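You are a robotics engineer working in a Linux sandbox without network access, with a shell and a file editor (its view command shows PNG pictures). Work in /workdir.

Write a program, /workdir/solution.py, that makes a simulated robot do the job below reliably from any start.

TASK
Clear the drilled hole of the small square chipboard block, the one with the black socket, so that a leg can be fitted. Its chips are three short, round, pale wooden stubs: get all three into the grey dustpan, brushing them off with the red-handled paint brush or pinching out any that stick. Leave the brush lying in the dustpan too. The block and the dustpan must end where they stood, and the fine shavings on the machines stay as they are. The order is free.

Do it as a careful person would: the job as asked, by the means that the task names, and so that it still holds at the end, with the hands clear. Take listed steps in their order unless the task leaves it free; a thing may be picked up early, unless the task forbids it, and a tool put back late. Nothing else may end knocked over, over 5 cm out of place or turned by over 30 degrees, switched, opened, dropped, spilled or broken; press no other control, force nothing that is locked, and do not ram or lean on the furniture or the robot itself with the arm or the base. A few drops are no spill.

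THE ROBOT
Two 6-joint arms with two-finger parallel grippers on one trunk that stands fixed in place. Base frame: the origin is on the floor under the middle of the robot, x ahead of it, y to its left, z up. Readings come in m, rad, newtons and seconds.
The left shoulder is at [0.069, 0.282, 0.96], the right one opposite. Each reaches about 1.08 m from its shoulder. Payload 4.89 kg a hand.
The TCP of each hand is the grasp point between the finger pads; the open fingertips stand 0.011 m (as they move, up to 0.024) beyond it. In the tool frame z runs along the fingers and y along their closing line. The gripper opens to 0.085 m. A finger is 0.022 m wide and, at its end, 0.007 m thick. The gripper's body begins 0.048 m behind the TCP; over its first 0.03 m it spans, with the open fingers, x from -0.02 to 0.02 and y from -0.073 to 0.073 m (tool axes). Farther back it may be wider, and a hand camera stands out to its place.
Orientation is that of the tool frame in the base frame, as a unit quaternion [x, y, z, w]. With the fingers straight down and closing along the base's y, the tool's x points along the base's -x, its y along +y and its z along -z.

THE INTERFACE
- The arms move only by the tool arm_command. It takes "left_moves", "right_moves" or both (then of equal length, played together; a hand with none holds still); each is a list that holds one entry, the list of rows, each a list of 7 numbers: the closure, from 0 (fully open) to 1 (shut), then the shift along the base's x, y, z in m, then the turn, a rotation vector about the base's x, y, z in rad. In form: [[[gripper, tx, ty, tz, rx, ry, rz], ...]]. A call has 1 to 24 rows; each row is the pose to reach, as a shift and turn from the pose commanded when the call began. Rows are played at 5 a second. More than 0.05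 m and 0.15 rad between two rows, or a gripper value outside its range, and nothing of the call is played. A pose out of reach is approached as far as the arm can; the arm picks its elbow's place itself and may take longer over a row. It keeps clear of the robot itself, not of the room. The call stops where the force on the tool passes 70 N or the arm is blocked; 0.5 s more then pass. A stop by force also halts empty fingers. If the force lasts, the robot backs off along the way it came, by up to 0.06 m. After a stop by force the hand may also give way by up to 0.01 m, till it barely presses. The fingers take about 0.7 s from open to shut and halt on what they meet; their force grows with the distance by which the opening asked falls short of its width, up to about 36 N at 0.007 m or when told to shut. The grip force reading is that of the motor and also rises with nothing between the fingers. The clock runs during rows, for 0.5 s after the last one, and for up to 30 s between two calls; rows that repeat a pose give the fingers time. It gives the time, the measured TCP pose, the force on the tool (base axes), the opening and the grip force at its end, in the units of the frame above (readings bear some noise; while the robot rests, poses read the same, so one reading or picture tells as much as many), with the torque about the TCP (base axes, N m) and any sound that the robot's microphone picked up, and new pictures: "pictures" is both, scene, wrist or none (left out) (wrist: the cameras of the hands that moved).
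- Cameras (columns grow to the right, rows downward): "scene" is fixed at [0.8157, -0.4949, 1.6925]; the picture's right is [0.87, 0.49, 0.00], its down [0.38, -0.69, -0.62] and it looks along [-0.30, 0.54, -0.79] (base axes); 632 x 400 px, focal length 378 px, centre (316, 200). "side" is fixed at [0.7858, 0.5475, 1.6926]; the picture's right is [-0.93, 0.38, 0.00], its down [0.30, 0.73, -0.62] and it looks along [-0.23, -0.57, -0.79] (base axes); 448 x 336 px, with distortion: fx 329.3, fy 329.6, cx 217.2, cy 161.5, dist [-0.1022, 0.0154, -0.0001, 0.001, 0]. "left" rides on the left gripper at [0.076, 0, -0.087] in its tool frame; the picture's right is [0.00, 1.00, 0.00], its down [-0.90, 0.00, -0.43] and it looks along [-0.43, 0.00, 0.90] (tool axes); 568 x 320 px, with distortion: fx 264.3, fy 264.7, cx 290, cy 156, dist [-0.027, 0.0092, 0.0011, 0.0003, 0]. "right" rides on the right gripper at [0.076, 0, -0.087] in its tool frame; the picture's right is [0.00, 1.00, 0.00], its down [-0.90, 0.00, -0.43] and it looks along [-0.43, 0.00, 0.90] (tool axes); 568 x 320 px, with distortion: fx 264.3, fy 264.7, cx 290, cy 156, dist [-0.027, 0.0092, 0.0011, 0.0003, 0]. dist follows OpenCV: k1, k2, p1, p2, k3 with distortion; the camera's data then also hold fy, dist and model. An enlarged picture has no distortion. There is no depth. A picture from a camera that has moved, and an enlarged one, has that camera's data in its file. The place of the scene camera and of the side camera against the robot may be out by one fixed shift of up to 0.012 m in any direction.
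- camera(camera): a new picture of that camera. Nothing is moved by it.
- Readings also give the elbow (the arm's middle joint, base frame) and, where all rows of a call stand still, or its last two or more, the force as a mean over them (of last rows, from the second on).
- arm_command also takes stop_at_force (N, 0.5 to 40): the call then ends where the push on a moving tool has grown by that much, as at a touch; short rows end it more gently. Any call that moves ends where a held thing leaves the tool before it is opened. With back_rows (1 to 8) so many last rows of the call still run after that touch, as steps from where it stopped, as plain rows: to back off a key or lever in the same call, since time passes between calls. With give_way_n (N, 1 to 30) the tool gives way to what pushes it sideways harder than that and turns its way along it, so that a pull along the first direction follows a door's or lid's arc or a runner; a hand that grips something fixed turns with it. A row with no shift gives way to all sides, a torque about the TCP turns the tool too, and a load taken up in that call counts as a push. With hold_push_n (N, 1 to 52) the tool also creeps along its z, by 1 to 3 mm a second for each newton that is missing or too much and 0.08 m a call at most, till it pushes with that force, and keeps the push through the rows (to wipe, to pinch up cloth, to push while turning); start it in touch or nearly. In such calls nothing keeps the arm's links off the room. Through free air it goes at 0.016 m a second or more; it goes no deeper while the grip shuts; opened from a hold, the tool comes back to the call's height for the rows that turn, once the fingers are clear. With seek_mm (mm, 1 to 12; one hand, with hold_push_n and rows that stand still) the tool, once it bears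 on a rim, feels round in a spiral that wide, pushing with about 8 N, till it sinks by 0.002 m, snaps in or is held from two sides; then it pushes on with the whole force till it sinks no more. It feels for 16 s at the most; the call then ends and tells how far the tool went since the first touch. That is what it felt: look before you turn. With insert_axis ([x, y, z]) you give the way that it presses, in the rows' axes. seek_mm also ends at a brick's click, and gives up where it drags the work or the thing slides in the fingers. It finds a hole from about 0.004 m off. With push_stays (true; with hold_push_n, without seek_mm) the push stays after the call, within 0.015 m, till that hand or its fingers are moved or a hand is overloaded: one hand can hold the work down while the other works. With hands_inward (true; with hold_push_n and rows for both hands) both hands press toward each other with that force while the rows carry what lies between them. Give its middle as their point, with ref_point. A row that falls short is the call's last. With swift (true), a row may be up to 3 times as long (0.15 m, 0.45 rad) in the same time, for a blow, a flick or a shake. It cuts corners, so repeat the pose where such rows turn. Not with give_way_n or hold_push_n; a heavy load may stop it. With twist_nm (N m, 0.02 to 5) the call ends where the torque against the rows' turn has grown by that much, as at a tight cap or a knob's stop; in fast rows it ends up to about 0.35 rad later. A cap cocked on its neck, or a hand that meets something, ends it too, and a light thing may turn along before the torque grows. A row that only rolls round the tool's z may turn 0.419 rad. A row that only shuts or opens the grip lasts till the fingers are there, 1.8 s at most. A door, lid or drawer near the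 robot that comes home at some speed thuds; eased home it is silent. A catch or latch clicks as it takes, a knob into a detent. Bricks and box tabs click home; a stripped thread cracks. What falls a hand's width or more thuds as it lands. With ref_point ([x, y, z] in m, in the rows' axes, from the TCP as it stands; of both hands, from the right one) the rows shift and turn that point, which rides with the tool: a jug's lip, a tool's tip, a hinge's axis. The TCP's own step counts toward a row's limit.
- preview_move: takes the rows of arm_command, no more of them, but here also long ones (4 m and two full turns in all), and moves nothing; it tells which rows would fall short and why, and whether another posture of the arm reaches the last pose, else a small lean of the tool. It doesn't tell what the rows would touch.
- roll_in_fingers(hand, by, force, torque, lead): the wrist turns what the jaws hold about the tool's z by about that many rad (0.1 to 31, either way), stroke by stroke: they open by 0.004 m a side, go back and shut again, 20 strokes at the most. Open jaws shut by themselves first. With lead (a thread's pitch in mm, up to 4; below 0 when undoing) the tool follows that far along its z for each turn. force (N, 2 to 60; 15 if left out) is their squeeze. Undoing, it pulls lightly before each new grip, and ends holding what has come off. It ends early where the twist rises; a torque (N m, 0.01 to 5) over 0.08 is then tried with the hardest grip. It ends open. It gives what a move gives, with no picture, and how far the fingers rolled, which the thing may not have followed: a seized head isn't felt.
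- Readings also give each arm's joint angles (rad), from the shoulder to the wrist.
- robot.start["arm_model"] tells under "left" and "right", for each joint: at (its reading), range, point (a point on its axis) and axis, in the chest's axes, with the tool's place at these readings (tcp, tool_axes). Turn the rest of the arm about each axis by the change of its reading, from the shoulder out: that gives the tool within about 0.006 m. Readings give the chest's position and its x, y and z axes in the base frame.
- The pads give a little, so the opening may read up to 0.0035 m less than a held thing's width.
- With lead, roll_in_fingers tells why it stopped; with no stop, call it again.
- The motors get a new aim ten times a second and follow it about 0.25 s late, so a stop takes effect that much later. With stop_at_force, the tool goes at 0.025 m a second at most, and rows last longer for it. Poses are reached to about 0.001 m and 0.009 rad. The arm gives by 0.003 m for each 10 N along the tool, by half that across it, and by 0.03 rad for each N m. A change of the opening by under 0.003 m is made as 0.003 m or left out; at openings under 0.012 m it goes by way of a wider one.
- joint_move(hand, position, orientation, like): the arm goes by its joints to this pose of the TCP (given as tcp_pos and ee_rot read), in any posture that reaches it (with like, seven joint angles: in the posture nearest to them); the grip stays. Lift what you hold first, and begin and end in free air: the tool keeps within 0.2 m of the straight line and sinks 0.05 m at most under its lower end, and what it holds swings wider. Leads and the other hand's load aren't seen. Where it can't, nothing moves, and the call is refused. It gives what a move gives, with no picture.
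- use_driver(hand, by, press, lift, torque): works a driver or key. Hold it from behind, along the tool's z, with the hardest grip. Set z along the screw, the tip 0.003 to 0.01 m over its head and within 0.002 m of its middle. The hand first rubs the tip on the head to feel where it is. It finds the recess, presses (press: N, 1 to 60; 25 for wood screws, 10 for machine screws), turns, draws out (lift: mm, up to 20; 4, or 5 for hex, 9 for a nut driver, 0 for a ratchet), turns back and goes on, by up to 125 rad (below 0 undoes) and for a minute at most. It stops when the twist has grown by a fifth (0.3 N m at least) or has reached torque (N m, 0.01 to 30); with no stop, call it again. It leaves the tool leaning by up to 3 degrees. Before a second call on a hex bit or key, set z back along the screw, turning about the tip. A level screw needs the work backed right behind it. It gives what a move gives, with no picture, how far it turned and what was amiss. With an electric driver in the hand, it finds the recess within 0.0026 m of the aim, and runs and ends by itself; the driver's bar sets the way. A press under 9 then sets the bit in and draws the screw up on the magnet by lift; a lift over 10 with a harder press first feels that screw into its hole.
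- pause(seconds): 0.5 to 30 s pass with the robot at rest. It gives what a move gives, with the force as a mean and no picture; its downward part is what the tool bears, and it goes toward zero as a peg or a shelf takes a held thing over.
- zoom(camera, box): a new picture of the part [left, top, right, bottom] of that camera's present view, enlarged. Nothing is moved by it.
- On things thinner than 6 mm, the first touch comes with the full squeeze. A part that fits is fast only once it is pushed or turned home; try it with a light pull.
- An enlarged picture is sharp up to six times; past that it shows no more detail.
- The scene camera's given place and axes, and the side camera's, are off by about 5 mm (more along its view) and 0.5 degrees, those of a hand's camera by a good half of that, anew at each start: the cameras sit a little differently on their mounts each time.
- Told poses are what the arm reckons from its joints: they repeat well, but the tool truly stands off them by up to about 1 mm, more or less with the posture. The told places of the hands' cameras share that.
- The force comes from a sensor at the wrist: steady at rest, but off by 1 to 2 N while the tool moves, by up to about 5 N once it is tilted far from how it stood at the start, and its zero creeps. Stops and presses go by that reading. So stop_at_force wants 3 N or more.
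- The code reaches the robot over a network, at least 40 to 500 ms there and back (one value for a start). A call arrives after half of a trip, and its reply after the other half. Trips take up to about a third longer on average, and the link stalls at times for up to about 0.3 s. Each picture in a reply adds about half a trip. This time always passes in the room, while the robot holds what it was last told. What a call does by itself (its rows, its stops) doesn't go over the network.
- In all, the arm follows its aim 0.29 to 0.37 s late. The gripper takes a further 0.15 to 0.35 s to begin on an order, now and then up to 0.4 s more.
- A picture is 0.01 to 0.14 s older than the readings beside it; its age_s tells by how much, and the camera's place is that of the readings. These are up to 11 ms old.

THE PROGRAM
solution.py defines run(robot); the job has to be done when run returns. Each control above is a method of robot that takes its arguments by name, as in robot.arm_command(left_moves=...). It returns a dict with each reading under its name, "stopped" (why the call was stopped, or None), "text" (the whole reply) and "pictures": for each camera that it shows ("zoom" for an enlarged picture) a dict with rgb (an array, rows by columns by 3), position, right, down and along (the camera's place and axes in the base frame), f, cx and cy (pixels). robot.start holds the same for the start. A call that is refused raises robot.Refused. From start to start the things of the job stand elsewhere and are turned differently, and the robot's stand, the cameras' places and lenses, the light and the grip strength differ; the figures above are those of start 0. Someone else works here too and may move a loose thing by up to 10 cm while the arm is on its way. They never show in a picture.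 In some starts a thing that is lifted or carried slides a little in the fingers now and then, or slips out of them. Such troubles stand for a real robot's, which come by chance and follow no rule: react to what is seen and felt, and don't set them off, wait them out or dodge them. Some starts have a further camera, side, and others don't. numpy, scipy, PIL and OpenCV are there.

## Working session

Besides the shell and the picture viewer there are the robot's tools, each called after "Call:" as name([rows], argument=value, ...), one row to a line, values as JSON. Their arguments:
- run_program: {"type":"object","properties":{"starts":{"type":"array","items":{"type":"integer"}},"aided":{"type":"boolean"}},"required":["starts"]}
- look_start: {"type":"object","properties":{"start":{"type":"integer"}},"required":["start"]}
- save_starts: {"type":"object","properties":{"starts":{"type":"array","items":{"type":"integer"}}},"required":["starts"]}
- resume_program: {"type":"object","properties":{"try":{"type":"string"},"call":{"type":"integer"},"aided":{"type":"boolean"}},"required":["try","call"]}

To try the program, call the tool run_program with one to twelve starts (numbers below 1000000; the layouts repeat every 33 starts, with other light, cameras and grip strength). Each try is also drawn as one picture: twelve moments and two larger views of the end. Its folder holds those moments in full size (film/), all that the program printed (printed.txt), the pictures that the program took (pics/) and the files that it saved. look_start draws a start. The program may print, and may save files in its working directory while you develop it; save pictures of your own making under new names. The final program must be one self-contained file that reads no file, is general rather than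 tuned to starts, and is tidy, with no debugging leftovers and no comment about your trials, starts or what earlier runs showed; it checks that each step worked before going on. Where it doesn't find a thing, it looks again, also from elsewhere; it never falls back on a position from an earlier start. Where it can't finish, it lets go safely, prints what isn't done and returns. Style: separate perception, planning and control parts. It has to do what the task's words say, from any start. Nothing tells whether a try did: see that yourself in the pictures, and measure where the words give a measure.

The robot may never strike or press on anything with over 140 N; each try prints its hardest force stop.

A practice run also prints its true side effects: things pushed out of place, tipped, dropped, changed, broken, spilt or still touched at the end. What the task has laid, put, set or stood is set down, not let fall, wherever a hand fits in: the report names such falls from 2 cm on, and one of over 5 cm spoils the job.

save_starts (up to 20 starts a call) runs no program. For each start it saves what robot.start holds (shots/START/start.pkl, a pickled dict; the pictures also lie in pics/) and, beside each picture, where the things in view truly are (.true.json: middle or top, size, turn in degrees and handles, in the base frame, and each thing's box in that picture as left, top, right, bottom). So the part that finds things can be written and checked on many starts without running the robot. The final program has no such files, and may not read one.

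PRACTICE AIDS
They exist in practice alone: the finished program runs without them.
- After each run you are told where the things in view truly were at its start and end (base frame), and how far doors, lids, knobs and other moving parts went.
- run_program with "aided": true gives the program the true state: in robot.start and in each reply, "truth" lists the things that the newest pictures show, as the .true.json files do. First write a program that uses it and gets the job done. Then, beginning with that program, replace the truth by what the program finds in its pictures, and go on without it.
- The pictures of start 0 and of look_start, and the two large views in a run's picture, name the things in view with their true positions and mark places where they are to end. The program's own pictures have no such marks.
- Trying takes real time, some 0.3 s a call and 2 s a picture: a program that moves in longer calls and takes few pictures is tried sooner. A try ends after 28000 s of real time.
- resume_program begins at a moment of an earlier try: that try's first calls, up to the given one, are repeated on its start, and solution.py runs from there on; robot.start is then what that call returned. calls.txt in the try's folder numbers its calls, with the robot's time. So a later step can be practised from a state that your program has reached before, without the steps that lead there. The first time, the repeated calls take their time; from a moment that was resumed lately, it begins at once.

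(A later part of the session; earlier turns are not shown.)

```bash
cd /workdir; cat src/d_do.py
```

```text
# --------------------------------------------------------------------------------------------
# Control
# --------------------------------------------------------------------------------------------

Load = namedtuple('Load', 'grasp body origin')


class Arm:
    """One arm: its commands, its latest readings and what it holds."""

    def __init__(self, robot, side):
        self.robot, self.side = robot, side
        self.reach = Reach(robot.start, side)
        self.mount, self.closure, self.load = np.zeros(6), 0., None
        self.read(robot.start)
        self.parking = tool_pose((self.reach.shoulder[0] + 0.35, 1.5 * self.reach.shoulder[1], self.pose.pos[2]), 0)

    def read(self, reply):
        self.pose = Pose(np.array(reply[self.side + '_tcp_pos']), Rotation.from_quat(reply[self.side + '_ee_rot']))
        self.opening = reply[self.side + '_width']

    def body(self):
        """The hand and its load as balls in the tool frame."""
        return laden_hand(self.load.grasp, self.load.body) if self.load else hand_body(self.opening)

    def look(self):
        return View(self.robot.camera(camera=self.side)['pictures'][self.side], self.pose, self.opening, self.mount)

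    def play(self, poses, **options):
        """Run through the poses, a row each; tells whether the hand was stopped on the way."""
        for first in range(0, len(poses), 24):
            rows = [[self.closure, *(pose.pos - self.pose.pos), *(pose.rot * self.pose.rot.inv()).as_rotvec()]
                    for pose in poses[first:first + 24]]
            try:
                reply = self.robot.arm_command(**{self.side + '_moves': [np.array(rows).tolist()]}, **options)
            except self.robot.Refused as refusal:
                raise Trouble(f'a move was refused: {refusal}') from refusal
            self.read(reply)
            if self.load and (self.opening < 0.4 * self.load.grasp.width or 'left the tool' in str(reply['stopped'])):
                self.load = None
                raise Trouble(f'the {self.side} hand lost what it held')
            if reply['stopped']:
                return True
        return False

    def follow(self, poses, **options):
        stopped = self.play(poses, **options)
        if poses and not stopped and not self.pose.near(poses[-1], 0.004, 0.03):
            stopped = self.play(self.reach.line([self.pose, poses[-1]])[:2])
        if stopped or (poses and not self.pose.near(poses[-1], 0.006, 0.04)):
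            raise Trouble(f'the {self.side} hand did not get where it was sent')

    def move(self, *corners):
        self.follow(self.reach.line([self.pose, *corners]))

    def rise(self, height=HOVER):
        self.move(self.pose.shifted(height * UP))

    def feel(self, goal, force=4):
        """Creep toward the goal; tells whether a touch ended that. A touch far short of it has to come twice."""
        def creep():
            return self.play(self.reach.line([self.pose, goal], 0.004), stop_at_force=force)

        touched = creep()
        if touched and np.linalg.norm(goal.pos - self.pose.pos) > 0.01:
            self.rise(0.003)
            touched = creep()
        return touched

    def set_jaws(self, opening):
        self.load = None
        if self.closure != (closure := float(np.clip(1 - opening / JAW_OPEN, 0, 1))):
            self.closure = closure
            self.play([self.pose])


class Job:
    """The steps of the job; each looks at what it has brought about before the next begins."""

    def __init__(self, robot):
        self.left, self.right = Arm(robot, 'left'), Arm(robot, 'right')
        self.bench = Bench()
        self.pan_home = self.block_home = self.doubted = None
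        self.brush_hint, self.brush_laid = None, False
        self.sweeps_left = 2

    # ---- moving about ----

    def arms_for(self, point):
        return sorted((self.left, self.right), key=lambda arm: np.linalg.norm(point - arm.reach.shoulder))

    def park(self, arm):
        if not arm.pose.near(arm.parking, 0.02, 0.2):
            route = arm.reach.route(arm.pose, arm.parking, arm.body(), self.bench)
            if route is None:
                raise Trouble(f'the {arm.side} hand has no clear way back')
            arm.follow(route)

    def travel(self, arm, goals):
        """Take the hand to the first of the goals that it has a clear way to; tells whether there was one."""
        for goal in goals:
            route = arm.reach.route(arm.pose, goal, arm.body(), self.bench)
            if route is not None:
                self.park(self.right if arm is self.left else self.left)
                arm.follow(route)
                return True
        return False

    def hover(self, arm, tool, height=HOVER):
        if not self.travel(arm, [tool.shifted(height * UP)]):
            raise NoWay(f'the {arm.side} hand has no clear way there')

    # ---- looking ----

    def views(self, arm, target, distance, yaws=(0,)):
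        """A view of the target along each of these headings that the arm can look along."""
        arm.set_jaws(JAW_OPEN)
        bearing = arm.reach.bearing(target)
        return [arm.look() for yaw in yaws if self.travel(arm, viewpoints(target, distance, yaw, bearing))]

    def search(self, hint, distance, yaws):
        """Views of a place and then of places along the bench, the nearest first, as (place, views)."""
        along = self.bench.edge.at(lattice([0.15], np.arange(-0.9, 0.3, 0.2), [0]))
        hint = np.r_[hint[:2], self.bench.level]
        for target in [hint, *sorted(along, key=lambda place: np.linalg.norm(place - hint))]:
            if views := self.views(self.arms_for(target - 0.1 * heading(-np.pi / 2))[0], target, distance, yaws):
                yield target, views

    def locate_block_roughly(self):
        """Find the block from high up, where the hand is safe while the bench's level is not known."""
        arm, start = self.left, self.left.pose
        for shift in ((0, 0, 0), (0.12, 0, 0), (0.08, -0.2, 0), (0.08, 0.15, 0), (-0.1, 0, 0)):
            arm.move(start.shifted(np.array(shift)))
            first = arm.look()
            if block := find_block_at_any_level(first):
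                arm.move(tool_pose((block.pos[0] - 0.1, block.pos[1], start.pos[2]), -0.8))
                score, block = BLOCK.refine([first, arm.look()], block, 4)
                if score > BLOCK.least_score:
                    return block
        raise Trouble('the block was not found')

    def map_round_block(self, views):
        bench = self.bench
        centre = np.r_[bench.block.pos[:2], bench.level]
        bench.block = best_match(BLOCK.refine(views, Pose.level(centre, bench.block.yaw + turn))
                                 for turn in (0, np.pi / 2)).pose
        bench.edge = BENCH_EDGE.match(views, centre - (0.15, 0, 0), 0.12, NEARLY_SQUARE).pose
        bench.machines = find_machine(BORER, BORER_BOXES, views, bench, centre)
        bench.stubs = find_stubs(views, bench, centre, 0.2)

    def survey_left(self):
        """Find the block and what is round it, feel the bench's level and calibrate the left camera."""
        arm, bench = self.left, self.bench
        self.right.move(self.right.parking)
        bench.block = self.locate_block_roughly()
        bench.level = bench.block.pos[2]
        views = self.views(arm, bench.block.pos, 0.25, (-1.4, 0, 1.4))
        if len(views) < 2:
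            raise Trouble('the block is out of reach')
        bench.block = BLOCK.refine(views, bench.block, 4).pose
        bench.level = bench.block.pos[2]
        bench.level += calibrate(views, bench, bench.block.pos, known_level=False)[1]
        self.map_round_block(views)
        arm.set_jaws(0)
        if not (self.travel(arm, (spot.shifted(0.025 * UP) for spot in bare_spots(bench, views)))
                and arm.feel(arm.pose.shifted(-0.045 * UP))):
            raise Trouble('the bench was not felt')
        bench.level = arm.pose.pos[2] - fingertip_reach(0)
        arm.rise()
        arm.mount = calibrate(views, bench, bench.block.pos)[0]
        self.map_round_block(views)
        self.block_home = bench.block

    def survey_right(self):
        """Find the machines, the pan and the brush before the right arm, and calibrate its camera."""
        arm, bench = self.right, self.bench
        centre = bench.edge.at((0.16, bench.edge.local(arm.reach.shoulder)[1], 0))
        views = self.views(arm, centre, 0.44, (1.2, -0.6, 0))
        if not views:
            raise Trouble('the bench is out of the right arm\'s reach')
        arm.mount = calibrate(views, bench, centre)[0]
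        bench.machines += find_machine(PRESS, PRESS_BOXES, views, bench, centre)
        bench.machines += find_machine(SANDER, SANDER_BOXES, views, bench, centre)
        bench.pan, self.brush_hint = PAN.find(views, centre, 0.5, ANY_YAW), centre
        bench.brush = find_brush(views, bench, centre, 0.35)
        bench.pan = self.pan_home = bench.pan or self.seek_pan()
        bench.brush = bench.brush or self.seek_brush()

    def seek_pan(self):
        for target, views in self.search((self.bench.pan or self.bench.block).pos, 0.38, [0]):
            if pan := PAN.find(views, target, 0.3, ANY_YAW):
                return pan
        raise NoWay('the dustpan was not found')

    def seek_brush(self):
        for target, views in self.search(self.brush_hint, 0.34, (1.2, -0.8, 0)):
            if brush := find_brush(views, self.bench, target, 0.25):
                return brush
        raise NoWay('the brush was not found')

    def inspect(self):
        """Look over the pan and the block; then look farther for whatever that does not show."""
        bench, arm = self.bench, self.left
        floor, block = bench.pan.at((-0.08, 0, 0)), bench.block.pos - 0.03 * bench.edge.rot.apply([0, 1, 0])
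        views = self.views(arm, floor, 0.3, (1.2, 0, -1.2)) + self.views(arm, block, 0.24)
        if not views:
            raise NoWay('the left hand cannot look at the work')
        bench.block = find_block(views, bench)
        bench.pan = PAN.find(views, bench.pan.pos, 0.12, ANY_YAW) or self.seek_pan()
        self.brush_hint = bench.brush.pos if bench.brush else self.brush_hint
        bench.brush = find_brush(views, bench, floor, 0.13)
        around = bench.edge.at(lattice((0.08, 0.28), bench.edge.local(block)[1] + np.array([-0.35, 0]), [0]))
        for targets in ([], [block], around):
            views += [view for target in targets for view in self.views(arm, target, 0.28, (-1.2, 1.2))]
            bench.stubs = find_stubs(views, bench, (floor + block) / 2, 0.35)
            if len(bench.stubs) == STUB_COUNT:
                break
        bench.brush = bench.brush or self.seek_brush()

    # ---- handling ----

    def take(self, arm, shape, thing, grasp, body, height=HOVER):
        """Make sure from close by that the thing is still there, come down round it and grip it."""
        tool = grasp.on(thing)
        arm.set_jaws(grasp.opening)
        self.hover(arm, tool, height)
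        if not (self.doubted and thing.near(self.doubted, 0.006, 0.1)) and not shape.shown(arm.look(), thing):
            self.doubted = thing
            raise Trouble('the thing is not where it was seen')
        if not arm.feel(tool) or arm.pose.near(tool, 0.003, 0.1):
            arm.set_jaws(0)
            if 0.6 * grasp.width < arm.opening < grasp.width + 0.01:
                arm.load = Load(grasp, body, thing)
                return
            arm.set_jaws(grasp.opening)
        self.bench.failed_grips.append(tool)
        raise Trouble('the fingers did not get a grip')

    def release(self, arm, height=HOVER):
        arm.set_jaws(min(arm.opening + 0.014, JAW_OPEN))
        arm.rise(height)

    def put(self, arm, way, **options):
        """Take what the hand holds along a way that ends over its place, and set it down there by feel."""
        place = way[-1].shifted(-HOVER * UP)
        arm.follow(way + [place.shifted(0.01 * UP)], **options)
        arm.feel(place.shifted(-0.005 * UP))
        self.release(arm)

    def free_hands(self):
        """After a trouble, set down whatever is still held and lift the hands clear."""
        for arm in (self.left, self.right):
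            with suppress(Trouble):
                if arm.load and arm.load.origin:
                    self.hover(arm, arm.load.origin * arm.load.grasp.tool)
                    self.put(arm, [arm.pose])
            with suppress(Trouble):
                if arm.load:
                    arm.feel(arm.pose.shifted((self.bench.level - arm.pose.pos[2]) * UP))
                    self.release(arm)
                elif arm.pose.pos[2] < self.bench.level + 0.1:
                    arm.rise()

    def slide(self, shape, thing, grasp, body, poses):
        """Grip a thing with the left hand, slide it over the bench through the tool's poses and let go."""
        arm = self.left
        self.take(arm, shape, thing, grasp, body, PAN_WALL)
        arm.load = arm.load._replace(origin=None)
        arm.follow(poses)
        self.release(arm, PAN_WALL)

    def take_brush(self, arm, transfer):
        self.take(arm, BRUSH, self.bench.brush, transfer.grasp, BRUSH_BODY)
        self.bench.brush, self.brush_hint, self.brush_laid = None, transfer.place.pos, False

    def put_brush(self, arm, transfer, way=(), **options):
        self.put(arm, [*way, *transfer.way], **options)
        self.bench.brush, self.brush_laid = transfer.place, True

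    # ---- the steps ----

    def move_brush(self, places):
        """Lay the brush at one of the places, with whichever hand can, or else anywhere in the pan."""
        bench = self.bench
        if bench.brush is None:
            raise NoWay('the brush is not in sight')
        grasps = carrying_grasps(bench)
        for wanted, arm in itertools.product((places, brush_places(bench)), self.arms_for(bench.brush.pos)):
            if transfer := plan_transfer(arm.reach, arm.pose, bench, bench.brush, BRUSH_BODY, grasps, wanted):
                self.take_brush(arm, transfer)
                return self.put_brush(arm, transfer)
        raise NoWay('no hand can take the brush')

    def slide_pan(self, goal):
        """Slide the pan over the bench by its handle, with what lies in it."""
        poses = pan_slide(self.left.reach, self.bench, goal)
        if poses is None:
            raise NoWay('there is no room to slide the dustpan')
        self.slide(PAN, self.bench.pan, PAN_GRASP, PAN_OUTLINE, poses)
        self.bench.move_pan(goal)

    def slide_block_home(self):
        reach, bench = self.left.reach, self.bench
        home = Pose.level(self.block_home.pos, bench.block.yaw + wrap(4 * (self.block_home.yaw - bench.block.yaw)) / 4)
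        for grasp in block_grasps(bench):
            poses = reach.line([grasp.on(bench.block), grasp.on(home)], 0.01)
            if fits(reach, bench, bench.block, grasp.on(bench.block), grasp.opening) and reach.follows(poses, bench):
                self.slide(BLOCK, bench.block, grasp, STUB_BODY, poses)
                bench.block = home
                return
        raise NoWay('the block cannot be slid back')

    def tip_error(self, spot):
        """Feel for a surface with the brush's tip; tells how much lower in the fingers the tip sits than meant."""
        arm, touching = self.left, sweeping_pose(spot, self.bench.pan)
        touched = arm.feel(touching.shifted(-0.008 * UP), 3)
        error = arm.pose.pos[2] - touching.pos[2]
        if not touched or error > 0.01:
            raise Trouble('the brush has shifted in the fingers')
        return error * UP

    def sweep(self):
        """Take the brush, sweep the stubs to the back of the pan and lay the brush down before them."""
        arm, bench, line = self.left, self.bench, self.left.reach.line
        if not ready_to_sweep(arm.reach, bench):
            return self.move_brush(handover_places(bench))
        if (plan := plan_sweep(arm.reach, bench)) is None:
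            raise NoWay('there is no room to sweep')

        def tools(*tips):
            return [sweeping_pose(tip + error, bench.pan) for tip in tips]

        def down_to(tip):
            return line([way[-1], *tools(raised(tip, bench), tip)]) + tools(tip)

        def stroke(path, row):
            return line(tools(*path), row) + tools(path[-1], raised(path[-1], bench))

        self.take_brush(arm, plan.lay_down)
        way, error = [arm.pose.shifted(HOVER * UP), arm.pose.shifted(2 * HOVER * UP)], np.zeros(3)
        for path in plan.flicks:
            arm.follow(way + down_to(plan.probe + 0.012 * UP), swift=True)
            error = self.tip_error(plan.probe)
            way = line([arm.pose, *tools(path[0])]) + tools(path[0]) + stroke(path, FLICK_ROW)
        for path in plan.pushes:
            way += down_to(path[0]) + stroke(path, PUSH_ROW)
        self.put_brush(arm, plan.lay_down, way, swift=True)
        self.sweeps_left -= 1

    def pinch(self):
        """Pinch up a stray stub and lay it on a free part of the pan's floor."""
        bench = self.bench
        for stub in sorted(bench.stray_stubs(), key=lambda stub: -stub.pos[2]):
            for arm in self.arms_for(stub.pos + (0, 0.1, 0)):
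                views = self.views(arm, stub.pos, 0.19, (-0.9, 0.3))
                seen = find_stubs(views, bench, stub.pos, 0.06) if views else []
                close = min(seen, key=lambda other: np.linalg.norm(other.pos - stub.pos), default=stub)
                bench.stubs = [close if other is stub else other for other in bench.stubs]
                stub = close
                grasps, places = stub_grasps(stub, bench, arm.reach.bearing(stub.pos)), stub_places(bench, stub)
                if transfer := plan_transfer(arm.reach, arm.pose, bench, stub, STUB_BODY, grasps, places):
                    self.take(arm, STUB, stub, transfer.grasp, STUB_BODY)
                    bench.stubs.remove(stub)
                    drawn = arm.pose.shifted(draw_out(stub, bench))
                    way = arm.reach.line([arm.pose, drawn], 0.004) + [drawn, drawn.shifted(HOVER * UP)]
                    return self.put(arm, way + transfer.way)
        return self.make_room()

    def make_room(self):
        """Move the brush or the pan, whichever hides a stub or hems it in."""
        bench = self.bench
        if pinch_room(bench) < 0.004:
            if bench.brush and (places := other_brush_places(bench)):
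                return self.move_brush(places)
            if goal := pan_aside(self.left.reach, bench):
                return self.slide_pan(goal)
        raise NoWay('no stub can be pinched')

    # ---- the course of the job ----

    def until(self, done, step, tries=8):
        """Do a step and inspect the outcome, over again until it is done; tells whether it is."""
        dead_ends = 0
        for _ in range(tries):
            if done() or dead_ends > 1:
                break
            for action in (step, self.inspect):
                try:
                    action()
                except Trouble as trouble:
                    print(f'Setback: {trouble}.')
                    dead_ends += isinstance(trouble, NoWay)
                    self.free_hands()
        return done()

    def bring_pan(self, goal):
        return self.until(lambda: self.bench.pan.near(goal, 0.007, 0.05), lambda: self.slide_pan(goal), 4)

    def brush_stubs_off(self):
        """Hand the brush over in the pan, bring the pan's lip to the block and sweep."""
        bench = self.bench
        self.until(lambda: bench.brush and any(bench.brush.near(place, 0.025, 0.3) for place in handover_places(bench)),
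                   lambda: self.move_brush(handover_places(bench)))
        if bench.brush_in_pan() and (dock := docked_pan(bench)) and self.bring_pan(dock):
            self.until(lambda: not (self.sweeps_left and set(plan_strokes(bench)[2]) & set(bench.stray_stubs())),
                       self.sweep, 5)

    def gather(self):
        """Get the brush, and every stub that the brush has left, into the pan."""
        bench = self.bench
        self.until(lambda: self.brush_laid and bench.brush_in_pan(), lambda: self.move_brush(brush_places(bench)))
        self.until(lambda: bench.stubs_gathered() == STUB_COUNT, self.pinch)

    def restore(self):
        """Bring the block and the pan back to where they stood."""
        self.until(self.block_is_home, self.slide_block_home, 3)
        self.bring_pan(self.pan_home)

    def block_is_home(self):
        return (np.linalg.norm(self.bench.block.pos - self.block_home.pos) < 0.012
                and abs(wrap(4 * (self.bench.block.yaw - self.block_home.yaw))) < 4 * 0.15)

    def left_undone(self):
        bench = self.bench
        gathered = bench.stubs_gathered()
        checks = [(gathered == STUB_COUNT, f'only {gathered} of {STUB_COUNT} stubs are seen in the dustpan'),
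                  (bench.brush_in_pan(), 'the brush does not lie in the dustpan'),
                  (bench.pan.near(self.pan_home, 0.02, 0.2), 'the dustpan is not back in its place'),
                  (self.block_is_home(), 'the block is not in its place')]
        return [text for holds, text in checks if not holds]


def run(robot):
    job = Job(robot)
    try:
        job.survey_left()
        job.survey_right()
    except Trouble as trouble:
        undone = [f'nothing was cleared, since {trouble}']
    else:
        job.brush_stubs_off()
        for _ in range(3):
            job.gather()
            job.restore()
        undone = job.left_undone()
    for arm in (job.left, job.right):
        with suppress(Trouble):
            job.park(arm)
    print('Not done: ' + '; '.join(undone) + '.' if undone else 'The stubs and the brush lie in the dustpan.')
```

```bash
cd /workdir; cat src/c_plan.py
```

```text
# --------------------------------------------------------------------------------------------
# Planning
# --------------------------------------------------------------------------------------------

@dataclass(frozen=True, eq=False)
class Grasp:
    """The tool's pose in a held thing's frame, the opening to come with, and the width to find.

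    A hand that is short of room comes down aside of the thing, and its jaws draw the thing over.
    """
    tool: Pose
    opening: float
    width: float
    aside: float = 0.

    def on(self, thing):
        return thing * self.tool.shifted((0, self.aside, 0))


Transfer = namedtuple('Transfer', 'grasp place way')
Sweep = namedtuple('Sweep', 'probe flicks pushes moved lay_down')

HOVER = 0.03
TRAVEL_GAP = 0.02
BLADE_GAP, BLADE_PITCH, BLADE_RAISED = 0.0035, np.radians(45), SOCKET_TOP + 0.025
STROKE_END = -0.04
FLICK_ROW, PUSH_ROW = 0.149, 0.024
PAN_GRASP = Grasp(tool_pose((0.072, 0, 0.045), np.pi), 0.055, 2 * PAN_HANDLE_HALF)

STUB_BODY = balls(lattice(np.linspace(-0.015, 0.015, 5), [0], [0]), STUB_RADIUS)
BRUSH_BODY = balls(np.array([(x, side * max(brush_half_width(x) - 0.008, 0), 0.008)
                             for x in np.linspace(-0.102, 0.102, 25) for side in (-1, 0, 1)]), 0.008)
PAN_OUTLINE = balls(np.vstack([lattice(np.linspace(PAN_LIP, PAN_BACK, 15), (-PAN_HALF, PAN_HALF), [0.01]),
                               lattice((PAN_LIP, PAN_BACK), np.linspace(-PAN_HALF, PAN_HALF, 17), [0.01]),
                               lattice(np.linspace(PAN_BACK, PAN_END, 9), (-0.011, 0.011), [0.04])]))


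def best_first(ranked):
    """The items of (merit, item) pairs by falling merit."""
    return [item for _, item in sorted(ranked, key=lambda pair: -pair[0])]


def carried(pose, body):
    return np.c_[pose.at(body[:, :3]), body[:, 3]]


def hand_body(opening):
    """The hand as balls in the tool frame."""
    inner, tip = opening / 2, fingertip_reach(opening)
    half = np.vstack([balls(lattice(np.linspace(-0.011, 0.011, 5), (inner, inner + 0.007), (tip, tip - 0.0065))),
                      balls(lattice((-0.011, 0, 0.011), (inner, inner + 0.013), tip - np.array([0.0065, 0.02, 0.035]))),
                      [(0, inner + 0.012, tip - 0.052, 0.019), (0, 0.04 + 0.11 * opening, -0.068, 0.024)]])
    return np.vstack([half, half * (1, -1, 1, 1), balls(lattice([0], [0], (-0.09, -0.12, -0.15, -0.18)), 0.044),
                      [(*HAND_CAMERA - (0, 0, 0.013), 0.036)]])


def laden_hand(grasp, body):
    """The hand with a thing in its grasp, as balls in the tool frame."""
    return np.vstack([hand_body(grasp.width), carried(grasp.tool.inverse(), body)])


class Reach:
    """One arm's kinematics: which poses it can take, and by which way."""

    def __init__(self, start, side):
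        model = start['arm_model'][side]
        chest = Pose(np.array(start['chest position']), Rotation.from_matrix(np.array(start['chest axes']).T))
        turning = np.any(model['axis'], axis=1)
        self.rest, self.limits, points, axes = (np.array(model[key])[turning]
                                                for key in ('at', 'range', 'point', 'axis'))
        self.points, self.axes = chest.at(points), chest.rot.apply(axes / np.linalg.norm(axes, axis=1)[:, None])
        self.tool = chest * Pose(np.array(model['tcp']), Rotation.from_matrix(np.array(model['tool_axes']).T))
        self.shoulder = self.points[1]

    def forward(self, joints):
        """A point on each joint's axis, each axis, and the tool's pose."""
        turns = Rotation.from_rotvec(self.axes * (joints - self.rest)[:, None]).as_matrix()
        matrix, shift, points, axes = np.eye(3), np.zeros(3), [], []
        for point, axis, turn in zip(self.points, self.axes, turns):
            points.append(matrix @ point + shift)
            axes.append(matrix @ axis)
            shift, matrix = shift + matrix @ (point - turn @ point), matrix @ turn
        return np.array(points), np.array(axes), Pose(shift, Rotation.from_matrix(matrix)) * self.tool

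    def solve(self, pose, joints):
        """The joint angles near these that reach the pose, with the elbow bent and the wrist not flat; or None."""
        for _ in range(30):
            points, axes, tool = self.forward(joints)
            error = np.r_[pose.pos - tool.pos, 0.3 * (pose.rot * tool.rot.inv()).as_rotvec()]
            if np.linalg.norm(error) < 0.001:
                within = (self.limits[:, 0] + 0.06 < joints) & (joints < self.limits[:, 1] - 0.06)
                return joints if within.all() and joints[2] > 0.25 and np.sin(joints[4]) > 0.25 else None
            jacobian = np.c_[np.cross(axes, tool.pos - points), 0.3 * axes].T
            change = jacobian.T @ np.linalg.solve(jacobian @ jacobian.T + 1e-4 * np.eye(6), error)
            joints = joints + change * min(1, 0.4 / np.abs(change).max())
            joints[2], joints[5] = max(joints[2], 0.05), wrap(joints[5])
        return None

    def bearing(self, point):
        return np.arctan2(*(point - self.shoulder)[1::-1])

    def attitude(self, pose):
        """The tool's lean ahead and aside, and its yaw as counted within the last joint's range."""
        axis = pose.rot.apply(UP)
        lean, toward = np.arccos(np.clip(-axis[2], -1, 1)), np.arctan2(axis[1], axis[0])
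        yaw = (pose.rot.inv() * tool_pose(pose.pos, 0, lean, toward).rot).as_rotvec()[2]
        return np.r_[lean * heading(toward - yaw)[:2], self.bearing(pose.pos) + wrap(yaw - self.bearing(pose.pos))]

    def line(self, corners, step=0.046):
        """Poses from the first corner, left out, through the others, a row apart."""
        poses = []
        for start, end in zip(corners, corners[1:]):
            first, last = (np.r_[corner.pos, self.attitude(corner)] for corner in (start, end))
            rows = max(np.linalg.norm(last[:3] - first[:3]) / step, np.linalg.norm(last[3:] - first[3:]) / 0.135)
            poses += [tool_pose(row[:3], row[5], np.hypot(*row[3:5]), np.arctan2(row[4], row[3]) + row[5])
                      for row in np.linspace(first, last, int(np.ceil(rows - 1e-6)) + 1)[1:]]
        return poses

    def follows(self, poses, bench):
        """Whether the arm reaches these poses one after another with its links clear of the machines."""
        joints, links = self.rest, []
        for pose in poses:
            solved = self.solve(pose, joints)
            if solved is None or (links and np.abs(solved - joints).max() > 0.6):
                return False
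            joints = solved
            elbow, wrist, cross = self.forward(joints)[0][2:5]
            links += [np.linspace(elbow, wrist, 7), np.linspace(cross, pose.at((0, 0, -0.242)), 3)]
        return not links or clearance(balls(np.vstack(links), 0.06), bench.machines + [bench.slab()]) > 0.005

    def route(self, start, goal, body, bench, but=()):
        """A short way with room to spare between two poses for a hand of this bulk, or None."""
        solids = bench.solids(but) + [bench.slab()]

        def room(corners):
            swept = [carried(pose, body) for pose in [corners[0], *self.line(corners, 0.015)]]
            return min(clearance(np.vstack(swept), solids), TRAVEL_GAP)

        def way_up(end, top):
            axes, ranked = Rotation.from_euler('z', self.bearing(end.pos)), []
            for step, back in itertools.product(((0, 0), (0, 0.04), (0, -0.04), (-0.08, 0)), (0, 0.15)):
                aside = end.shifted(axes.apply([*step, 0]))
                way = [end, aside, aside.shifted(axes.apply([-back, 0, top - end.pos[2]]))]
                ranked.append((room(way) - 0.02 * (np.hypot(*step) + back), way))
            return next((way for way in best_first(ranked) if self.follows(self.line(way), bench)), [end])

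        def ways():
            yield [start, goal]
            for lift in (0, 0.03, 0.06, 0.12, 0.2):
                out, back = (way_up(end, max(start.pos[2], goal.pos[2]) + lift) for end in (start, goal))
                yield out + back[::-1]
            drawn_in = [end.shifted(-0.2 * heading(self.bearing(end.pos))) for end in (out[-1], back[-1])]
            yield out + drawn_in + back[::-1]

        if room([goal]) < 0.002 or not self.follows([goal], bench):
            return None
        ample = min(room([start]), room([goal])) - 0.002
        best, best_room = None, min(0.003, ample)
        for corners in ways():
            poses, gap = self.line(corners), room(corners)
            if gap > best_room and self.follows(poses, bench):
                best, best_room = poses, gap
                if gap > ample:
                    break
        return best


def viewpoints(target, distance, yaw, bearing):
    """Tool poses that show the target between the fingers and the picture's top, the plainest first."""
    ahead = HAND_CAMERA + distance * np.array([-0.34, 0, 0.94])
    for lean, turn in itertools.product((0, 0.25, 0.5), (0, -0.4, 0.4)):
        rot = tool_pose(target, yaw + turn, lean, bearing).rot
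        yield Pose(target - rot.apply(ahead), rot)


def bare_spots(bench, views):
    """Tool poses with the shut fingers on bare wood near the block and clear of it."""
    spots = level_grid(bench.block.pos, 0.14, 0.02, bench.level).reshape(-1, 3)
    around = spots[:, None] + lattice((-0.02, 0, 0.02), (-0.02, 0, 0.02), [0])
    spots = spots[blend(view.read('wood', around) for view in views).min(axis=1) > 0.3]
    poses = [tool_pose(spot + fingertip_reach(0) * UP, 0) for spot in spots]
    solids = bench.solids()
    return sorted(poses, key=lambda pose: np.linalg.norm(pose.pos - bench.block.pos)
                  - 5 * min(clearance(carried(pose, hand_body(0)), solids), 0.03))


def brush_grasp(x, lean, flipped, play, aside=0.):
    """The jaws across the lying brush at x, leaning toward its tip, the fingertips just off the floor."""
    width = 2 * brush_half_width(x + np.array([-0.008, 0.008])).max()
    tool = tool_pose((x + 0.005 * np.sin(lean), 0, 0.002 + 0.011 * abs(np.sin(lean))), np.pi * flipped, lean)
    return Grasp(tool.shifted(-tool.rot.apply(UP) * fingertip_reach(width)),
                 min(width + 2 * (play + abs(aside)), JAW_OPEN), width, aside)


def carrying_grasps(bench):
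    """Grasps on the brush: upright and at its waist by choice, others where they have more room."""
    ranked = []
    for x, lean, flipped, (play, aside) in itertools.product(
            (-0.035, -0.075, 0.037, 0.075), np.radians(range(-45, 46, 15)), (False, True),
            ((0.012, 0), (0.006, 0), (0.006, 0.011), (0.006, -0.011))):
        grasp = brush_grasp(x, lean, flipped, play, aside)
        room = finger_room(bench, bench.brush, grasp.on(bench.brush), grasp.opening)
        cost = 0.04 * abs(x + 0.035) + 0.003 * abs(lean) + 0.2 * abs(aside) - 0.4 * play
        ranked.append((min(room, 0.015) - cost, grasp))
    return best_first(ranked)


def stub_grasps(stub, bench, bearing):
    """Pinches across the stub and over its ends, the ones with most room for the fingers first."""
    fixed = replace(bench, stubs=[]).solids() + [bench.slab(), bench.pan_floor()]
    pinches = [(0, x, 0, opening, 2 * STUB_RADIUS) for x in (0, -0.008, 0.008, -0.016, 0.016)
               for opening in (0.026, 0.018)]
    if abs(stub.pitch) < 0.15:
        pinches += [(np.pi / 2, 0, y, 0.052, 2 * STUB_HALF) for y in (0, -0.005, 0.005, -0.009, 0.009)]
    ranked = []
    for (turn, x, y, opening, width), lean in itertools.product(pinches, (0, 0.25, 0.5)):
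        yaw = bearing + wrap(2 * (stub.yaw + turn - bearing)) / 2
        toward = yaw + np.pi / 2 * round(wrap(bearing - yaw) / (np.pi / 2))
        if lean and abs(wrap(toward - yaw)) > 0.1:
            continue
        point = stub.at((x, y, 0))
        for depth in (0.0035, 0.002) if abs(stub.pitch) < 0.15 else (0.012, 0.008, 0.005, 0.002):
            tool = tool_pose(point + (0.011 * np.sin(lean) - depth) * UP, yaw, lean, toward)
            tool = tool.shifted(-tool.rot.apply(UP) * fingertip_reach(width))
            if clearance(carried(tool, hand_body(width)), fixed) > 0.0005:
                room = finger_room(bench, stub, tool, opening)
                merit = min(room, 0.004) + 0.2 * min(opening - width, 0.016) - 0.1 * abs(x + y) - 0.004 * lean
                ranked.append((merit, Grasp(stub.inverse() * tool, opening, width)))
                break
    return best_first(ranked)


def draw_out(stub, bench):
    """The level shift that frees a gripped stub from under the socket's flange before it is lifted."""
    away = (stub.pos - bench.block.pos) * (1, 1, 0)
    beside_socket = SOCKET_RADIUS < np.linalg.norm(away) < SOCKET_RADIUS + STUB_HALF + 0.008
    return away * (0.012 / np.linalg.norm(away) if beside_socket else 0)


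def places_in_pan(bench, thing, body, height, spots, yaws):
    """Poses for a thing on the pan's floor, those farthest from the walls and from other things first."""
    others = replace(bench, pan=None).solids([thing])
    strays = [Solid(stub, -STUB_SIZE, STUB_SIZE) for stub in bench.stray_stubs() if stub is not thing]
    walls = [Solid(bench.pan, *box) for box in PAN_BOXES]
    ranked = []
    for (x, y, _), yaw in itertools.product(spots, yaws):
        place = bench.pan * Pose.level((x, y, PAN_FLOOR + height), yaw)
        lying = carried(place, body)
        if in_pan(bench.pan, lying[:, :3], 0, PAN_LIP).all() and clearance(lying, walls) > 0.006:
            room = clearance(lying, others)
            merit = (min(room, 0.014) - 0.05 * (room < 0.002) + min(clearance(lying, walls), 0.014)
                     + 0.2 * min(clearance(lying, strays), 0.04) - 0.1 * np.hypot(x + 0.04, y))
            ranked.append((merit, place))
    return best_first(ranked)


def stub_places(bench, stub):
    places = places_in_pan(bench, stub, STUB_BODY, STUB_RADIUS,
                           lattice(np.arange(-0.08, 0.011, 0.015), np.arange(-0.075, 0.076, 0.025), [0]),
                           np.radians(np.arange(0, 360, 45)))
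    others = bench.solids([stub])
    return [place for place in places if clearance(carried(place, STUB_BODY), others) > 0.004]


def brush_places(bench):
    return places_in_pan(bench, bench.brush, BRUSH_BODY, 0,
                         lattice(np.arange(-0.088, -0.03, 0.011), np.arange(-0.07, 0.071, 0.014), [0]),
                         np.radians(np.arange(0, 360, 10)))


def handover_places(bench):
    """Poses for the brush aslant in the pan with its bristles at the lip, from which it can sweep."""
    return [bench.pan * Pose.level((-0.07, 0, PAN_FLOOR), np.radians(yaw)) for yaw in (135, 225, 125, 235)]


def finger_room(bench, thing, tool, opening):
    """The hand's least gap to other things as it comes down to this pose with its jaws at this opening."""
    hand = [carried(tool.shifted(rise * UP), hand_body(opening)) for rise in (HOVER, 0.015, 0.003)]
    return clearance(np.vstack(hand), bench.solids([thing]))


def fits(reach, bench, thing, tool, opening):
    return finger_room(bench, thing, tool, opening) > 0.002 and reach.follows([tool.shifted(HOVER * UP), tool], bench)


def plan_carry(reach, start, bench, thing, body, grasp, places):
    """One of the first places where the hand can let go, by choice a near one, with the way there; or None."""
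    fitting = (place for place in places if fits(reach, bench, thing, place * grasp.tool, grasp.width + 0.014))
    ranked = [(-len(reach.line([start, place * grasp.tool])) - 1.5 * rank, place)
              for rank, place in enumerate(itertools.islice(fitting, 8))]
    for place in best_first(ranked)[:3]:
        way = reach.route(start, (place * grasp.tool).shifted(HOVER * UP), laden_hand(grasp, body), bench, [thing])
        if way is not None:
            return Transfer(grasp, place, [start, *way])
    return None


def plan_transfer(reach, start, bench, thing, body, grasps, places):
    """A grasp and a place for a thing: of the first few that can be done, the shortest carry; or None."""
    def transfers():
        for grasp in sorted(grasps, key=lambda grasp: bench.failures_near(grasp.on(thing))):
            above = grasp.on(thing).shifted(HOVER * UP)
            if (fits(reach, bench, thing, grasp.on(thing), grasp.opening)
                    and (transfer := plan_carry(reach, above, bench, thing, body, grasp, places))
                    and reach.route(start, above, hand_body(grasp.opening), bench) is not None):
                yield transfer

    ranked = [(-len(transfer.way) - 8 * rank, transfer)
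              for rank, transfer in enumerate(itertools.islice(transfers(), 3))]
    return next(iter(best_first(ranked)), None)


def docked_pan(bench):
    """The pan's pose with its lip at the side of the block that faces it, before the stubs if the machines allow."""
    sides = bench.block.yaw + np.pi / 2 * np.arange(4)
    side = np.argmax([heading(yaw) @ (bench.pan.pos - bench.block.pos) for yaw in sides])
    lip = Pose.level(bench.block.pos + (BLOCK_HALF[side % 2] + 0.005) * heading(sides[side]), sides[side])
    middle = np.mean([lip.local(thing.pos)[1] for thing in [bench.block, *bench.stubs]])
    poses = (lip * Pose.level((-PAN_LIP, y, 0), 0)
             for y in sorted(np.arange(-0.07, 0.071, 0.005), key=lambda y: abs(y - 3 * middle)))
    return next((pose for pose in poses if clearance(carried(pose, PAN_OUTLINE), bench.machines) > 0.018
                 and bench.edge.local(pose.pos)[0] > 0.07), None)


def pan_slide(reach, bench, goal):
    """The tool's poses that slide the pan to a goal, swinging its handle round by the robot's side; or None."""
    start = bench.pan
    first, last = (bench.edge.yaw + (pose.yaw - bench.edge.yaw) % (2 * np.pi) for pose in (start, goal))
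    solids = replace(bench, pan=None, stubs=[], brush=None if bench.brush_in_pan() else bench.brush).solids()
    if abs(last - first) < 0.4:
        options = [[start, goal]]
    else:
        swing = [Pose.level(0.062 * heading(yaw), yaw) for yaw in np.linspace(first, last, 27)]
        pivots = (start.pos + goal.pos) / 2 + lattice(np.linspace(-0.08, 0.08, 21), np.linspace(-0.06, 0.06, 7), [0])
        outline = np.vstack([carried(pose, PAN_OUTLINE) for pose in swing])

        def room(pivot):
            return min(clearance(outline + np.r_[pivot, 0], solids), bench.edge.local(pivot)[0] - 0.04, 0.03)

        options = [[start, *(pose.shifted(pivot) for pose in swing), goal]
                   for pivot in sorted(pivots, key=room, reverse=True)[:10] if room(pivot) > 0.003]
    for corners in options:
        poses = reach.line([corner * PAN_GRASP.tool for corner in corners], 0.015)
        outline = [carried(pose * PAN_GRASP.tool.inverse(), PAN_OUTLINE) for pose in poses]
        if not poses or (clearance(np.vstack(outline), solids) > -0.004
                         and reach.follows(poses + [poses[-1].shifted(PAN_WALL * UP)], bench)):
            return poses
    return None


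def block_grasps(bench):
    """Grasps on the block's socket, by which the block can be slid."""
    return [Grasp(tool_pose((0, 0, BLOCK_TOP + 0.005 + fingertip_reach(2 * SOCKET_RADIUS)), yaw - bench.block.yaw),
                  0.065, 2 * SOCKET_RADIUS) for yaw in (0, -0.8, 0.8)]


SWEEPING_GRASP = brush_grasp(0.034, np.radians(20), True, 0.008)
# The tool's pose with the brush's tip at the origin of axes like the pan's; the handle leads, over the pan.
SWEEPING_TOOL = (Pose.level((0, 0, 0), np.pi, BLADE_PITCH) * Pose.level((-BRUSH_HALF, 0, -0.002), 0)
                 * SWEEPING_GRASP.tool)
SWEEPING_BODY = carried(SWEEPING_TOOL, laden_hand(SWEEPING_GRASP, BRUSH_BODY))


def sweeping_pose(tip, pan):
    return Pose(tip, pan.rot) * SWEEPING_TOOL


def raised(tip, bench):
    """A point over this one, where the brush's tip passes above the block and the stubs."""
    return np.r_[tip[:2], bench.level + BLADE_RAISED]


def sweeping_room(start, end, pan, solids):
    """The room round the brush and the hand as the tip goes from one point to another."""
    return clearance(np.vstack([carried(Pose(tip, pan.rot), SWEEPING_BODY) for tip in np.linspace(start, end, 30)]),
                     solids)


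def probe_spot(bench):
    """The spot on the block's top with the most room for the brush's tip to feel its way down."""
    spots = bench.block.pos + bench.pan.rot.apply(lattice([-0.047], np.arange(-0.06, 0.061, 0.01), [BLOCK_TOP]))
    solids = bench.solids([bench.brush])
    return max(spots, key=lambda spot: sweeping_room(spot + 0.01 * UP, spot + 0.02 * UP, bench.pan, solids))


def flick_for(stub, bench):
    """The tip's path for a quick stroke from the block into the pan; None if the brush cannot get behind the stub."""
    pan, height = bench.pan, bench.support(stub.pos[None])[0]
    if not height > PAN_FLOOR or abs(stub.pitch) > 0.15:
        return None
    x, y, _ = pan.local(stub.pos)
    fixed = replace(bench, stubs=[], brush=None).solids()
    for aside, run_up in itertools.product(sorted(np.arange(-0.018, 0.019, 0.003), key=abs), (0.1, 0.08, 0.06)):
        stops = np.minimum(x - run_up + FLICK_ROW * np.arange(3), STROKE_END)
        path = pan.at(lattice(stops, [y + aside], [height + BLADE_GAP]))
        if sweeping_room(path[0], path[-1], pan, fixed) > 0.0047:
            return path
    return None


def push_along(point, pan):
    """The tip's path for a slow stroke up the pan's lip and over its floor, in the lane of a point."""
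    lane = np.clip(pan.local(point)[1], -0.07, 0.07)
    path = [(PAN_LIP + 0.012, lane, 0.002), (PAN_STRIP, lane, PAN_FLOOR), (STROKE_END, lane, PAN_FLOOR)]
    return pan.at(path) + BLADE_GAP * UP


def plan_strokes(bench):
    """The flicks and the pushes that bring the stubs to the back of the pan, and the stubs that they move."""
    flicks, pushes, moved = [], [], []
    for stub in sorted(bench.stray_stubs(STROKE_END - 0.027), key=lambda stub: -stub.pos[2]):
        flick = flick_for(stub, bench)
        if flick is not None:
            flicks.append(flick)
        if flick is not None or in_pan(bench.pan, stub.pos[None], 0.025, PAN_LIP + 0.012)[0]:
            pushes.append(push_along(stub.pos if flick is None else flick[-1], bench.pan))
            moved.append(stub)
    return flicks, pushes, moved


def plan_sweep(reach, bench):
    """A whole sweep, up to laying the brush down before the swept stubs; None if it cannot be made."""
    flicks, pushes, moved = plan_strokes(bench)
    probe, pan = probe_spot(bench), bench.pan
    tips = [raised(probe, bench), *(tip for path in flicks + pushes for tip in path), raised(pushes[-1][-1], bench)]
    poses = [SWEEPING_GRASP.on(bench.brush), *(sweeping_pose(tip, pan) for tip in tips)]
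    swept = [Pose.level(path[-1] + (STUB_HALF + 0.006) * pan.axis, pan.yaw) for path in pushes]
    after = replace(bench, stubs=[stub for stub in bench.stubs if stub not in moved] + swept)
    lay_down = plan_carry(reach, poses[-1], after, bench.brush, BRUSH_BODY, SWEEPING_GRASP, brush_places(after))
    return Sweep(probe, flicks, pushes, moved, lay_down) if lay_down and reach.follows(reach.line(poses), bench) else None


def ready_to_sweep(reach, bench):
    """Whether the brush lies flat with its bristles toward the lip, and the hand has room at its ferrule."""
    brush = bench.brush
    return (bench.brush_in_pan() and abs(brush.pitch) < 0.1 and brush.axis @ bench.pan.axis < 0
            and fits(reach, bench, brush, SWEEPING_GRASP.on(brush), SWEEPING_GRASP.opening))


def pinch_room(bench):
    """The most room that the fingers have at any of the stray stubs."""
    return max((finger_room(bench, stub, grasp.on(stub), grasp.opening)
                for stub in bench.stray_stubs() for grasp in stub_grasps(stub, bench, 0)[:5]), default=-1)


def other_brush_places(bench):
    """Places for the brush that bare what it now lies over and leave room to pinch a stray stub."""
    places = (place for place in brush_places(bench) if not place.near(bench.brush, 0.03, 0.6))
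    return [place for place in itertools.islice(places, 24)
            if not bench.stray_stubs() or pinch_room(replace(bench, brush=place)) > 0.004]


def pan_aside(reach, bench):
    """A pose close by that the pan can be slid to and that leaves room to pinch a stray stub, or None."""
    ranked = []
    for direction in np.radians(np.arange(0, 360, 45)):
        goal = bench.pan.shifted(0.045 * heading(bench.pan.yaw + direction))
        room = pinch_room(replace(bench).move_pan(goal))
        if room > 0.004 and bench.edge.local(goal.pos)[0] > 0.04 and pan_slide(reach, bench, goal):
            ranked.append((room, goal))
    return next(iter(best_first(ranked)), None)
```

```bash
cd /workdir; cat src/a_base.py
```

```text
"""Clear three wooden stubs off the socket block into the dustpan and leave the brush in it too.

The right hand lays the brush in the dustpan. The left hand slides the pan round until its lip
meets the block, takes the brush and sweeps the stubs in, lays the brush down, pinches out any
stub that is left, and slides the pan back.
"""
import copy
import itertools
from collections import namedtuple
from contextlib import suppress
from dataclasses import dataclass, field, replace

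import cv2
import numpy as np
from scipy.optimize import least_squares, minimize
from scipy.spatial.transform import Rotation

# --------------------------------------------------------------------------------------------
# Sizes of the things, in m, each in its own frame with z from the surface that it stands on
# --------------------------------------------------------------------------------------------

BLOCK_HALF, BLOCK_TOP = (0.055, 0.06), 0.018
SOCKET_RADIUS, SOCKET_TOP = 0.021, 0.034
STUB_COUNT, STUB_HALF, STUB_RADIUS = 3, 0.02, 0.005
STUB_SIZE = np.array([STUB_HALF, STUB_RADIUS, STUB_RADIUS])

# The pan's x runs from the lip to the end of the handle.
PAN_LIP, PAN_STRIP, PAN_BACK, PAN_END = -0.1715, -0.127, 0.042, 0.1715
PAN_HALF, PAN_FLOOR, PAN_WALL = 0.1215, 0.005, 0.06
PAN_HANDLE_HALF, PAN_HANDLE_Z = 0.0108, 0.049

# The brush's x runs from the end of the handle to the tip; the profile holds (x, half width).
BRUSH_HALF, BRUSH_THICK, BRUSH_FERRULE, BRUSH_BRISTLES = 0.11, 0.016, 0.015, 0.054
BRUSH_PROFILE = np.array([(-0.11, 0.003), (-0.105, 0.009), (-0.095, 0.0135), (-0.08, 0.015),
                          (-0.06, 0.0135), (-0.045, 0.011), (-0.03, 0.01), (-0.02, 0.012),
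                          (-0.01, 0.017), (0, 0.021), (0.018, 0.0245), (0.11, 0.0255)])

JAW_OPEN = 0.085
HAND_CAMERA = np.array([0.076, 0, -0.087])
UP = np.array([0., 0., 1.])


class Trouble(Exception):
    """A step could not be done."""


class NoWay(Trouble):
    """No plan was found for a step."""


# --------------------------------------------------------------------------------------------
# Geometry
# --------------------------------------------------------------------------------------------

def wrap(angle):
    return (angle + np.pi) % (2 * np.pi) - np.pi


def heading(angle):
    return np.array([np.cos(angle), np.sin(angle), 0.])


def lattice(*axes):
    """All points with one coordinate from each of the axes."""
    return np.stack(np.meshgrid(*axes, indexing='ij'), -1).reshape(-1, len(axes)).astype(float)


def spread(low, high, step):
    """The middles of equal cells, each about a step long, that fill low..high."""
    count = max(1, round((high - low) / step))
    return low + (high - low) * (np.arange(count) + 0.5) / count


@dataclass(frozen=True, eq=False)
class Pose:
    pos: np.ndarray
    rot: Rotation

    @staticmethod
    def level(pos, yaw, pitch=0.):
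        """A frame whose x heads along yaw and dips by pitch."""
        return Pose(np.array(pos, float), Rotation.from_euler('ZY', [yaw, pitch]))

    @property
    def axis(self):
        return self.rot.apply([1., 0., 0.])

    @property
    def yaw(self):
        side = self.rot.apply([0., 1., 0.])
        return np.arctan2(-side[0], side[1])

    @property
    def pitch(self):
        return np.arctan2(-self.axis[2], self.axis @ heading(self.yaw))

    def at(self, local):
        return self.pos + self.rot.apply(np.array(local, float))

    def local(self, points):
        return self.rot.inv().apply(np.asarray(points) - self.pos)

    def shifted(self, shift):
        return replace(self, pos=self.pos + shift)

    def inverse(self):
        return Pose(self.local(np.zeros(3)), self.rot.inv())

    def __mul__(self, other):
        return Pose(self.at(other.pos), self.rot * other.rot)

    def near(self, other, distance, angle):
        return (np.linalg.norm(self.pos - other.pos) < distance
                and (self.rot * other.rot.inv()).magnitude() < angle)


def tool_pose(pos, yaw, lean=0., toward=0.):
    """The tool pointing down with its camera looking along yaw, then leaned to point toward a heading."""
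    swing = Rotation.from_rotvec(lean * heading(toward - np.pi / 2))
    return Pose(np.array(pos, float), swing * Rotation.from_euler('ZY', [yaw, np.pi]))


def fingertip_reach(opening):
    """How far the fingertips, which swing on levers, stand beyond the TCP."""
    def lever(width):
        return np.sqrt(0.057 ** 2 - (width / 2 - 0.0065) ** 2)
    return 0.011 + lever(opening) - lever(JAW_OPEN)


def brush_half_width(x):
    return np.interp(x, *BRUSH_PROFILE.T)


@dataclass(frozen=True)
class Solid:
    """A box between two corners in a frame, with its upright edges grown by a rounding."""
    frame: Pose
    low: tuple
    high: tuple
    rounding: float = 0.

    def distance(self, points):
        local = self.frame.local(points)
        out = np.maximum(self.low - local, local - self.high)
        flat = np.hypot(*np.maximum(out[:, :2], 0).T) + np.minimum(out[:, :2].max(axis=1), 0) - self.rounding
        up = out[:, 2]
        return np.hypot(np.maximum(flat, 0), np.maximum(up, 0)) + np.minimum(np.maximum(flat, up), 0)


def clearance(balls, solids):
    """The least gap between balls, given as rows of x, y, z and radius, and solids."""
    return min(((solid.distance(balls[:, :3]) - balls[:, 3]).min() for solid in solids), default=np.inf)


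def balls(points, radius=0.):
    return np.c_[points, np.full(len(points), radius)]


PRESS_BOXES = [((0, -0.1, 0), (0.25, 0.1, 0.032)), ((0.1, -0.03, 0), (0.25, 0.03, 0.3)),
               ((0.095, -0.07, 0.13), (0.25, 0.045, 0.31)), ((0.11, -0.07, 0.3), (0.19, -0.04, 0.44)),
               ((0.055, -0.078, 0.42), (0.135, -0.032, 0.57))]
SANDER_BOXES = [((0, -0.15, 0), (0.35, 0.15, 0.022)), ((0.04, -0.115, 0), (0.35, 0.115, 0.15)),
                ((0.003, -0.15, 0.135), (0.145, 0.15, 0.157)), ((0.145, -0.135, 0.1), (0.35, 0.135, 0.29))]
BORER_BOXES = [((0, 0, 0), (0.45, 0.5, 0.028)), ((0.02, 0.02, 0), (0.45, 0.48, 0.07)),
               ((0.29, 0, 0), (0.45, 0.5, 0.16)), ((0.22, 0.16, 0), (0.45, 0.34, 0.6)),
               ((0.09, 0.15, 0.5), (0.45, 0.2, 0.66))]
PAN_BOXES = [((0.03, -0.118, 0), (PAN_BACK + 0.004, 0.118, PAN_WALL + 0.004)),
             ((PAN_BACK, -PAN_HANDLE_HALF, 0.04), (PAN_END, PAN_HANDLE_HALF, 0.06))] + [
    ((x, min(0.113 * side, 0.123 * side), 0), (PAN_BACK, max(0.113 * side, 0.123 * side), top))
    for x, top in ((-0.16, 0.017), (-0.12, 0.032), (-0.08, 0.047), (-0.04, 0.062)) for side in (-1, 1)]


@dataclass
class Bench:
    """What is known of the bench and of the things on it."""
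    level: float = None
    edge: Pose = None
    block: Pose = None
    pan: Pose = None
    brush: Pose = None
    stubs: list = field(default_factory=list)
    machines: list = field(default_factory=list)
    failed_grips: list = field(default_factory=list)

    def support(self, points):
        """The height over the bench of what a small thing would rest on at each point; NaN off the bench."""
        height = np.where(self.edge.local(points)[:, 0] > 0, 0, np.nan)
        for machine in self.machines:
            height[machine.distance(points) < 0.001] = np.nan
        if self.pan is not None:
            height[in_pan(self.pan, points, 0, PAN_LIP)] = PAN_FLOOR
        on_block = np.abs(self.block.local(points)[:, :2])
        height[(on_block < BLOCK_HALF).all(axis=1)] = BLOCK_TOP
        height[np.hypot(*on_block.T) < SOCKET_RADIUS] = SOCKET_TOP
        return height

    def slab(self):
        """The bench's top; all the room under its level while the edge is not known."""
        return Solid(self.edge or Pose.level((0, 0, self.level), 0), (0, -3, -1), (3, 3, 0))

    def pan_floor(self):
        return Solid(self.pan, (PAN_STRIP - 0.01, -PAN_HALF, 0), (PAN_BACK, PAN_HALF, PAN_FLOOR))

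    def solids(self, but=()):
        """Everything that a hand has to keep clear of, but for the things given."""
        parts = [(self.block, (-BLOCK_HALF[0], -BLOCK_HALF[1], 0), (*BLOCK_HALF, BLOCK_TOP)),
                 (self.block, (0, 0, 0), (0, 0, SOCKET_TOP), SOCKET_RADIUS),
                 (self.brush, (-BRUSH_HALF, -0.015, 0), (0, 0.015, BRUSH_THICK)),
                 (self.brush, (-0.01, -0.0255, 0), (BRUSH_HALF, 0.0255, BRUSH_THICK))]
        parts += [(self.pan, *box) for box in PAN_BOXES]
        parts += [(stub, -STUB_SIZE, STUB_SIZE) for stub in self.stubs]
        return self.machines + [Solid(*part) for part in parts
                                if part[0] is not None and part[0] not in but]

    def move_pan(self, pose):
        """Note that the pan has been slid to a pose, and with it what lies in it."""
        pan = Pose.level(np.r_[pose.pos[:2], self.level], pose.yaw)
        self.brush, *self.stubs = (pan * self.pan.inverse() * thing
                                   if thing and in_pan(self.pan, thing.pos[None], 0, PAN_LIP)[0] else thing
                                   for thing in [self.brush, *self.stubs])
        self.pan = pan
        return self

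    def stray_stubs(self, front=PAN_STRIP + 0.005):
        """The stubs that do not lie on the pan's floor behind a line, by default the end of its sloping lip."""
        return [stub for stub in self.stubs
                if not in_pan(self.pan, stub.pos[None], 0.022, front)[0] or stub.pos[2] > self.level + 0.04]

    def stubs_gathered(self):
        return len(self.stubs) - len(self.stray_stubs())

    def failures_near(self, tool):
        """How many grips have failed about this pose of the tool, and how many just at it."""
        return [sum(tool.near(failed, *within) for failed in self.failed_grips) for within in ((0.025, 4), (0.004, 0.15))]

    def brush_in_pan(self):
        return (self.brush is not None and abs(self.brush.pitch) < 0.2
                and in_pan(self.pan, self.brush.pos[None], 0.027, PAN_STRIP)[0]
                and in_pan(self.pan, self.brush.at([(-0.1, 0, 0), (0.1, 0, 0)]), 0, PAN_LIP).all())


def in_pan(pan, points, margin, front):
    """Which points lie over the pan's floor behind a front line, with a margin to that line and the sides."""
    x, y = pan.local(points)[:, :2].T
    return (front + margin < x) & (x < PAN_BACK) & (np.abs(y) < PAN_HALF - margin)
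```

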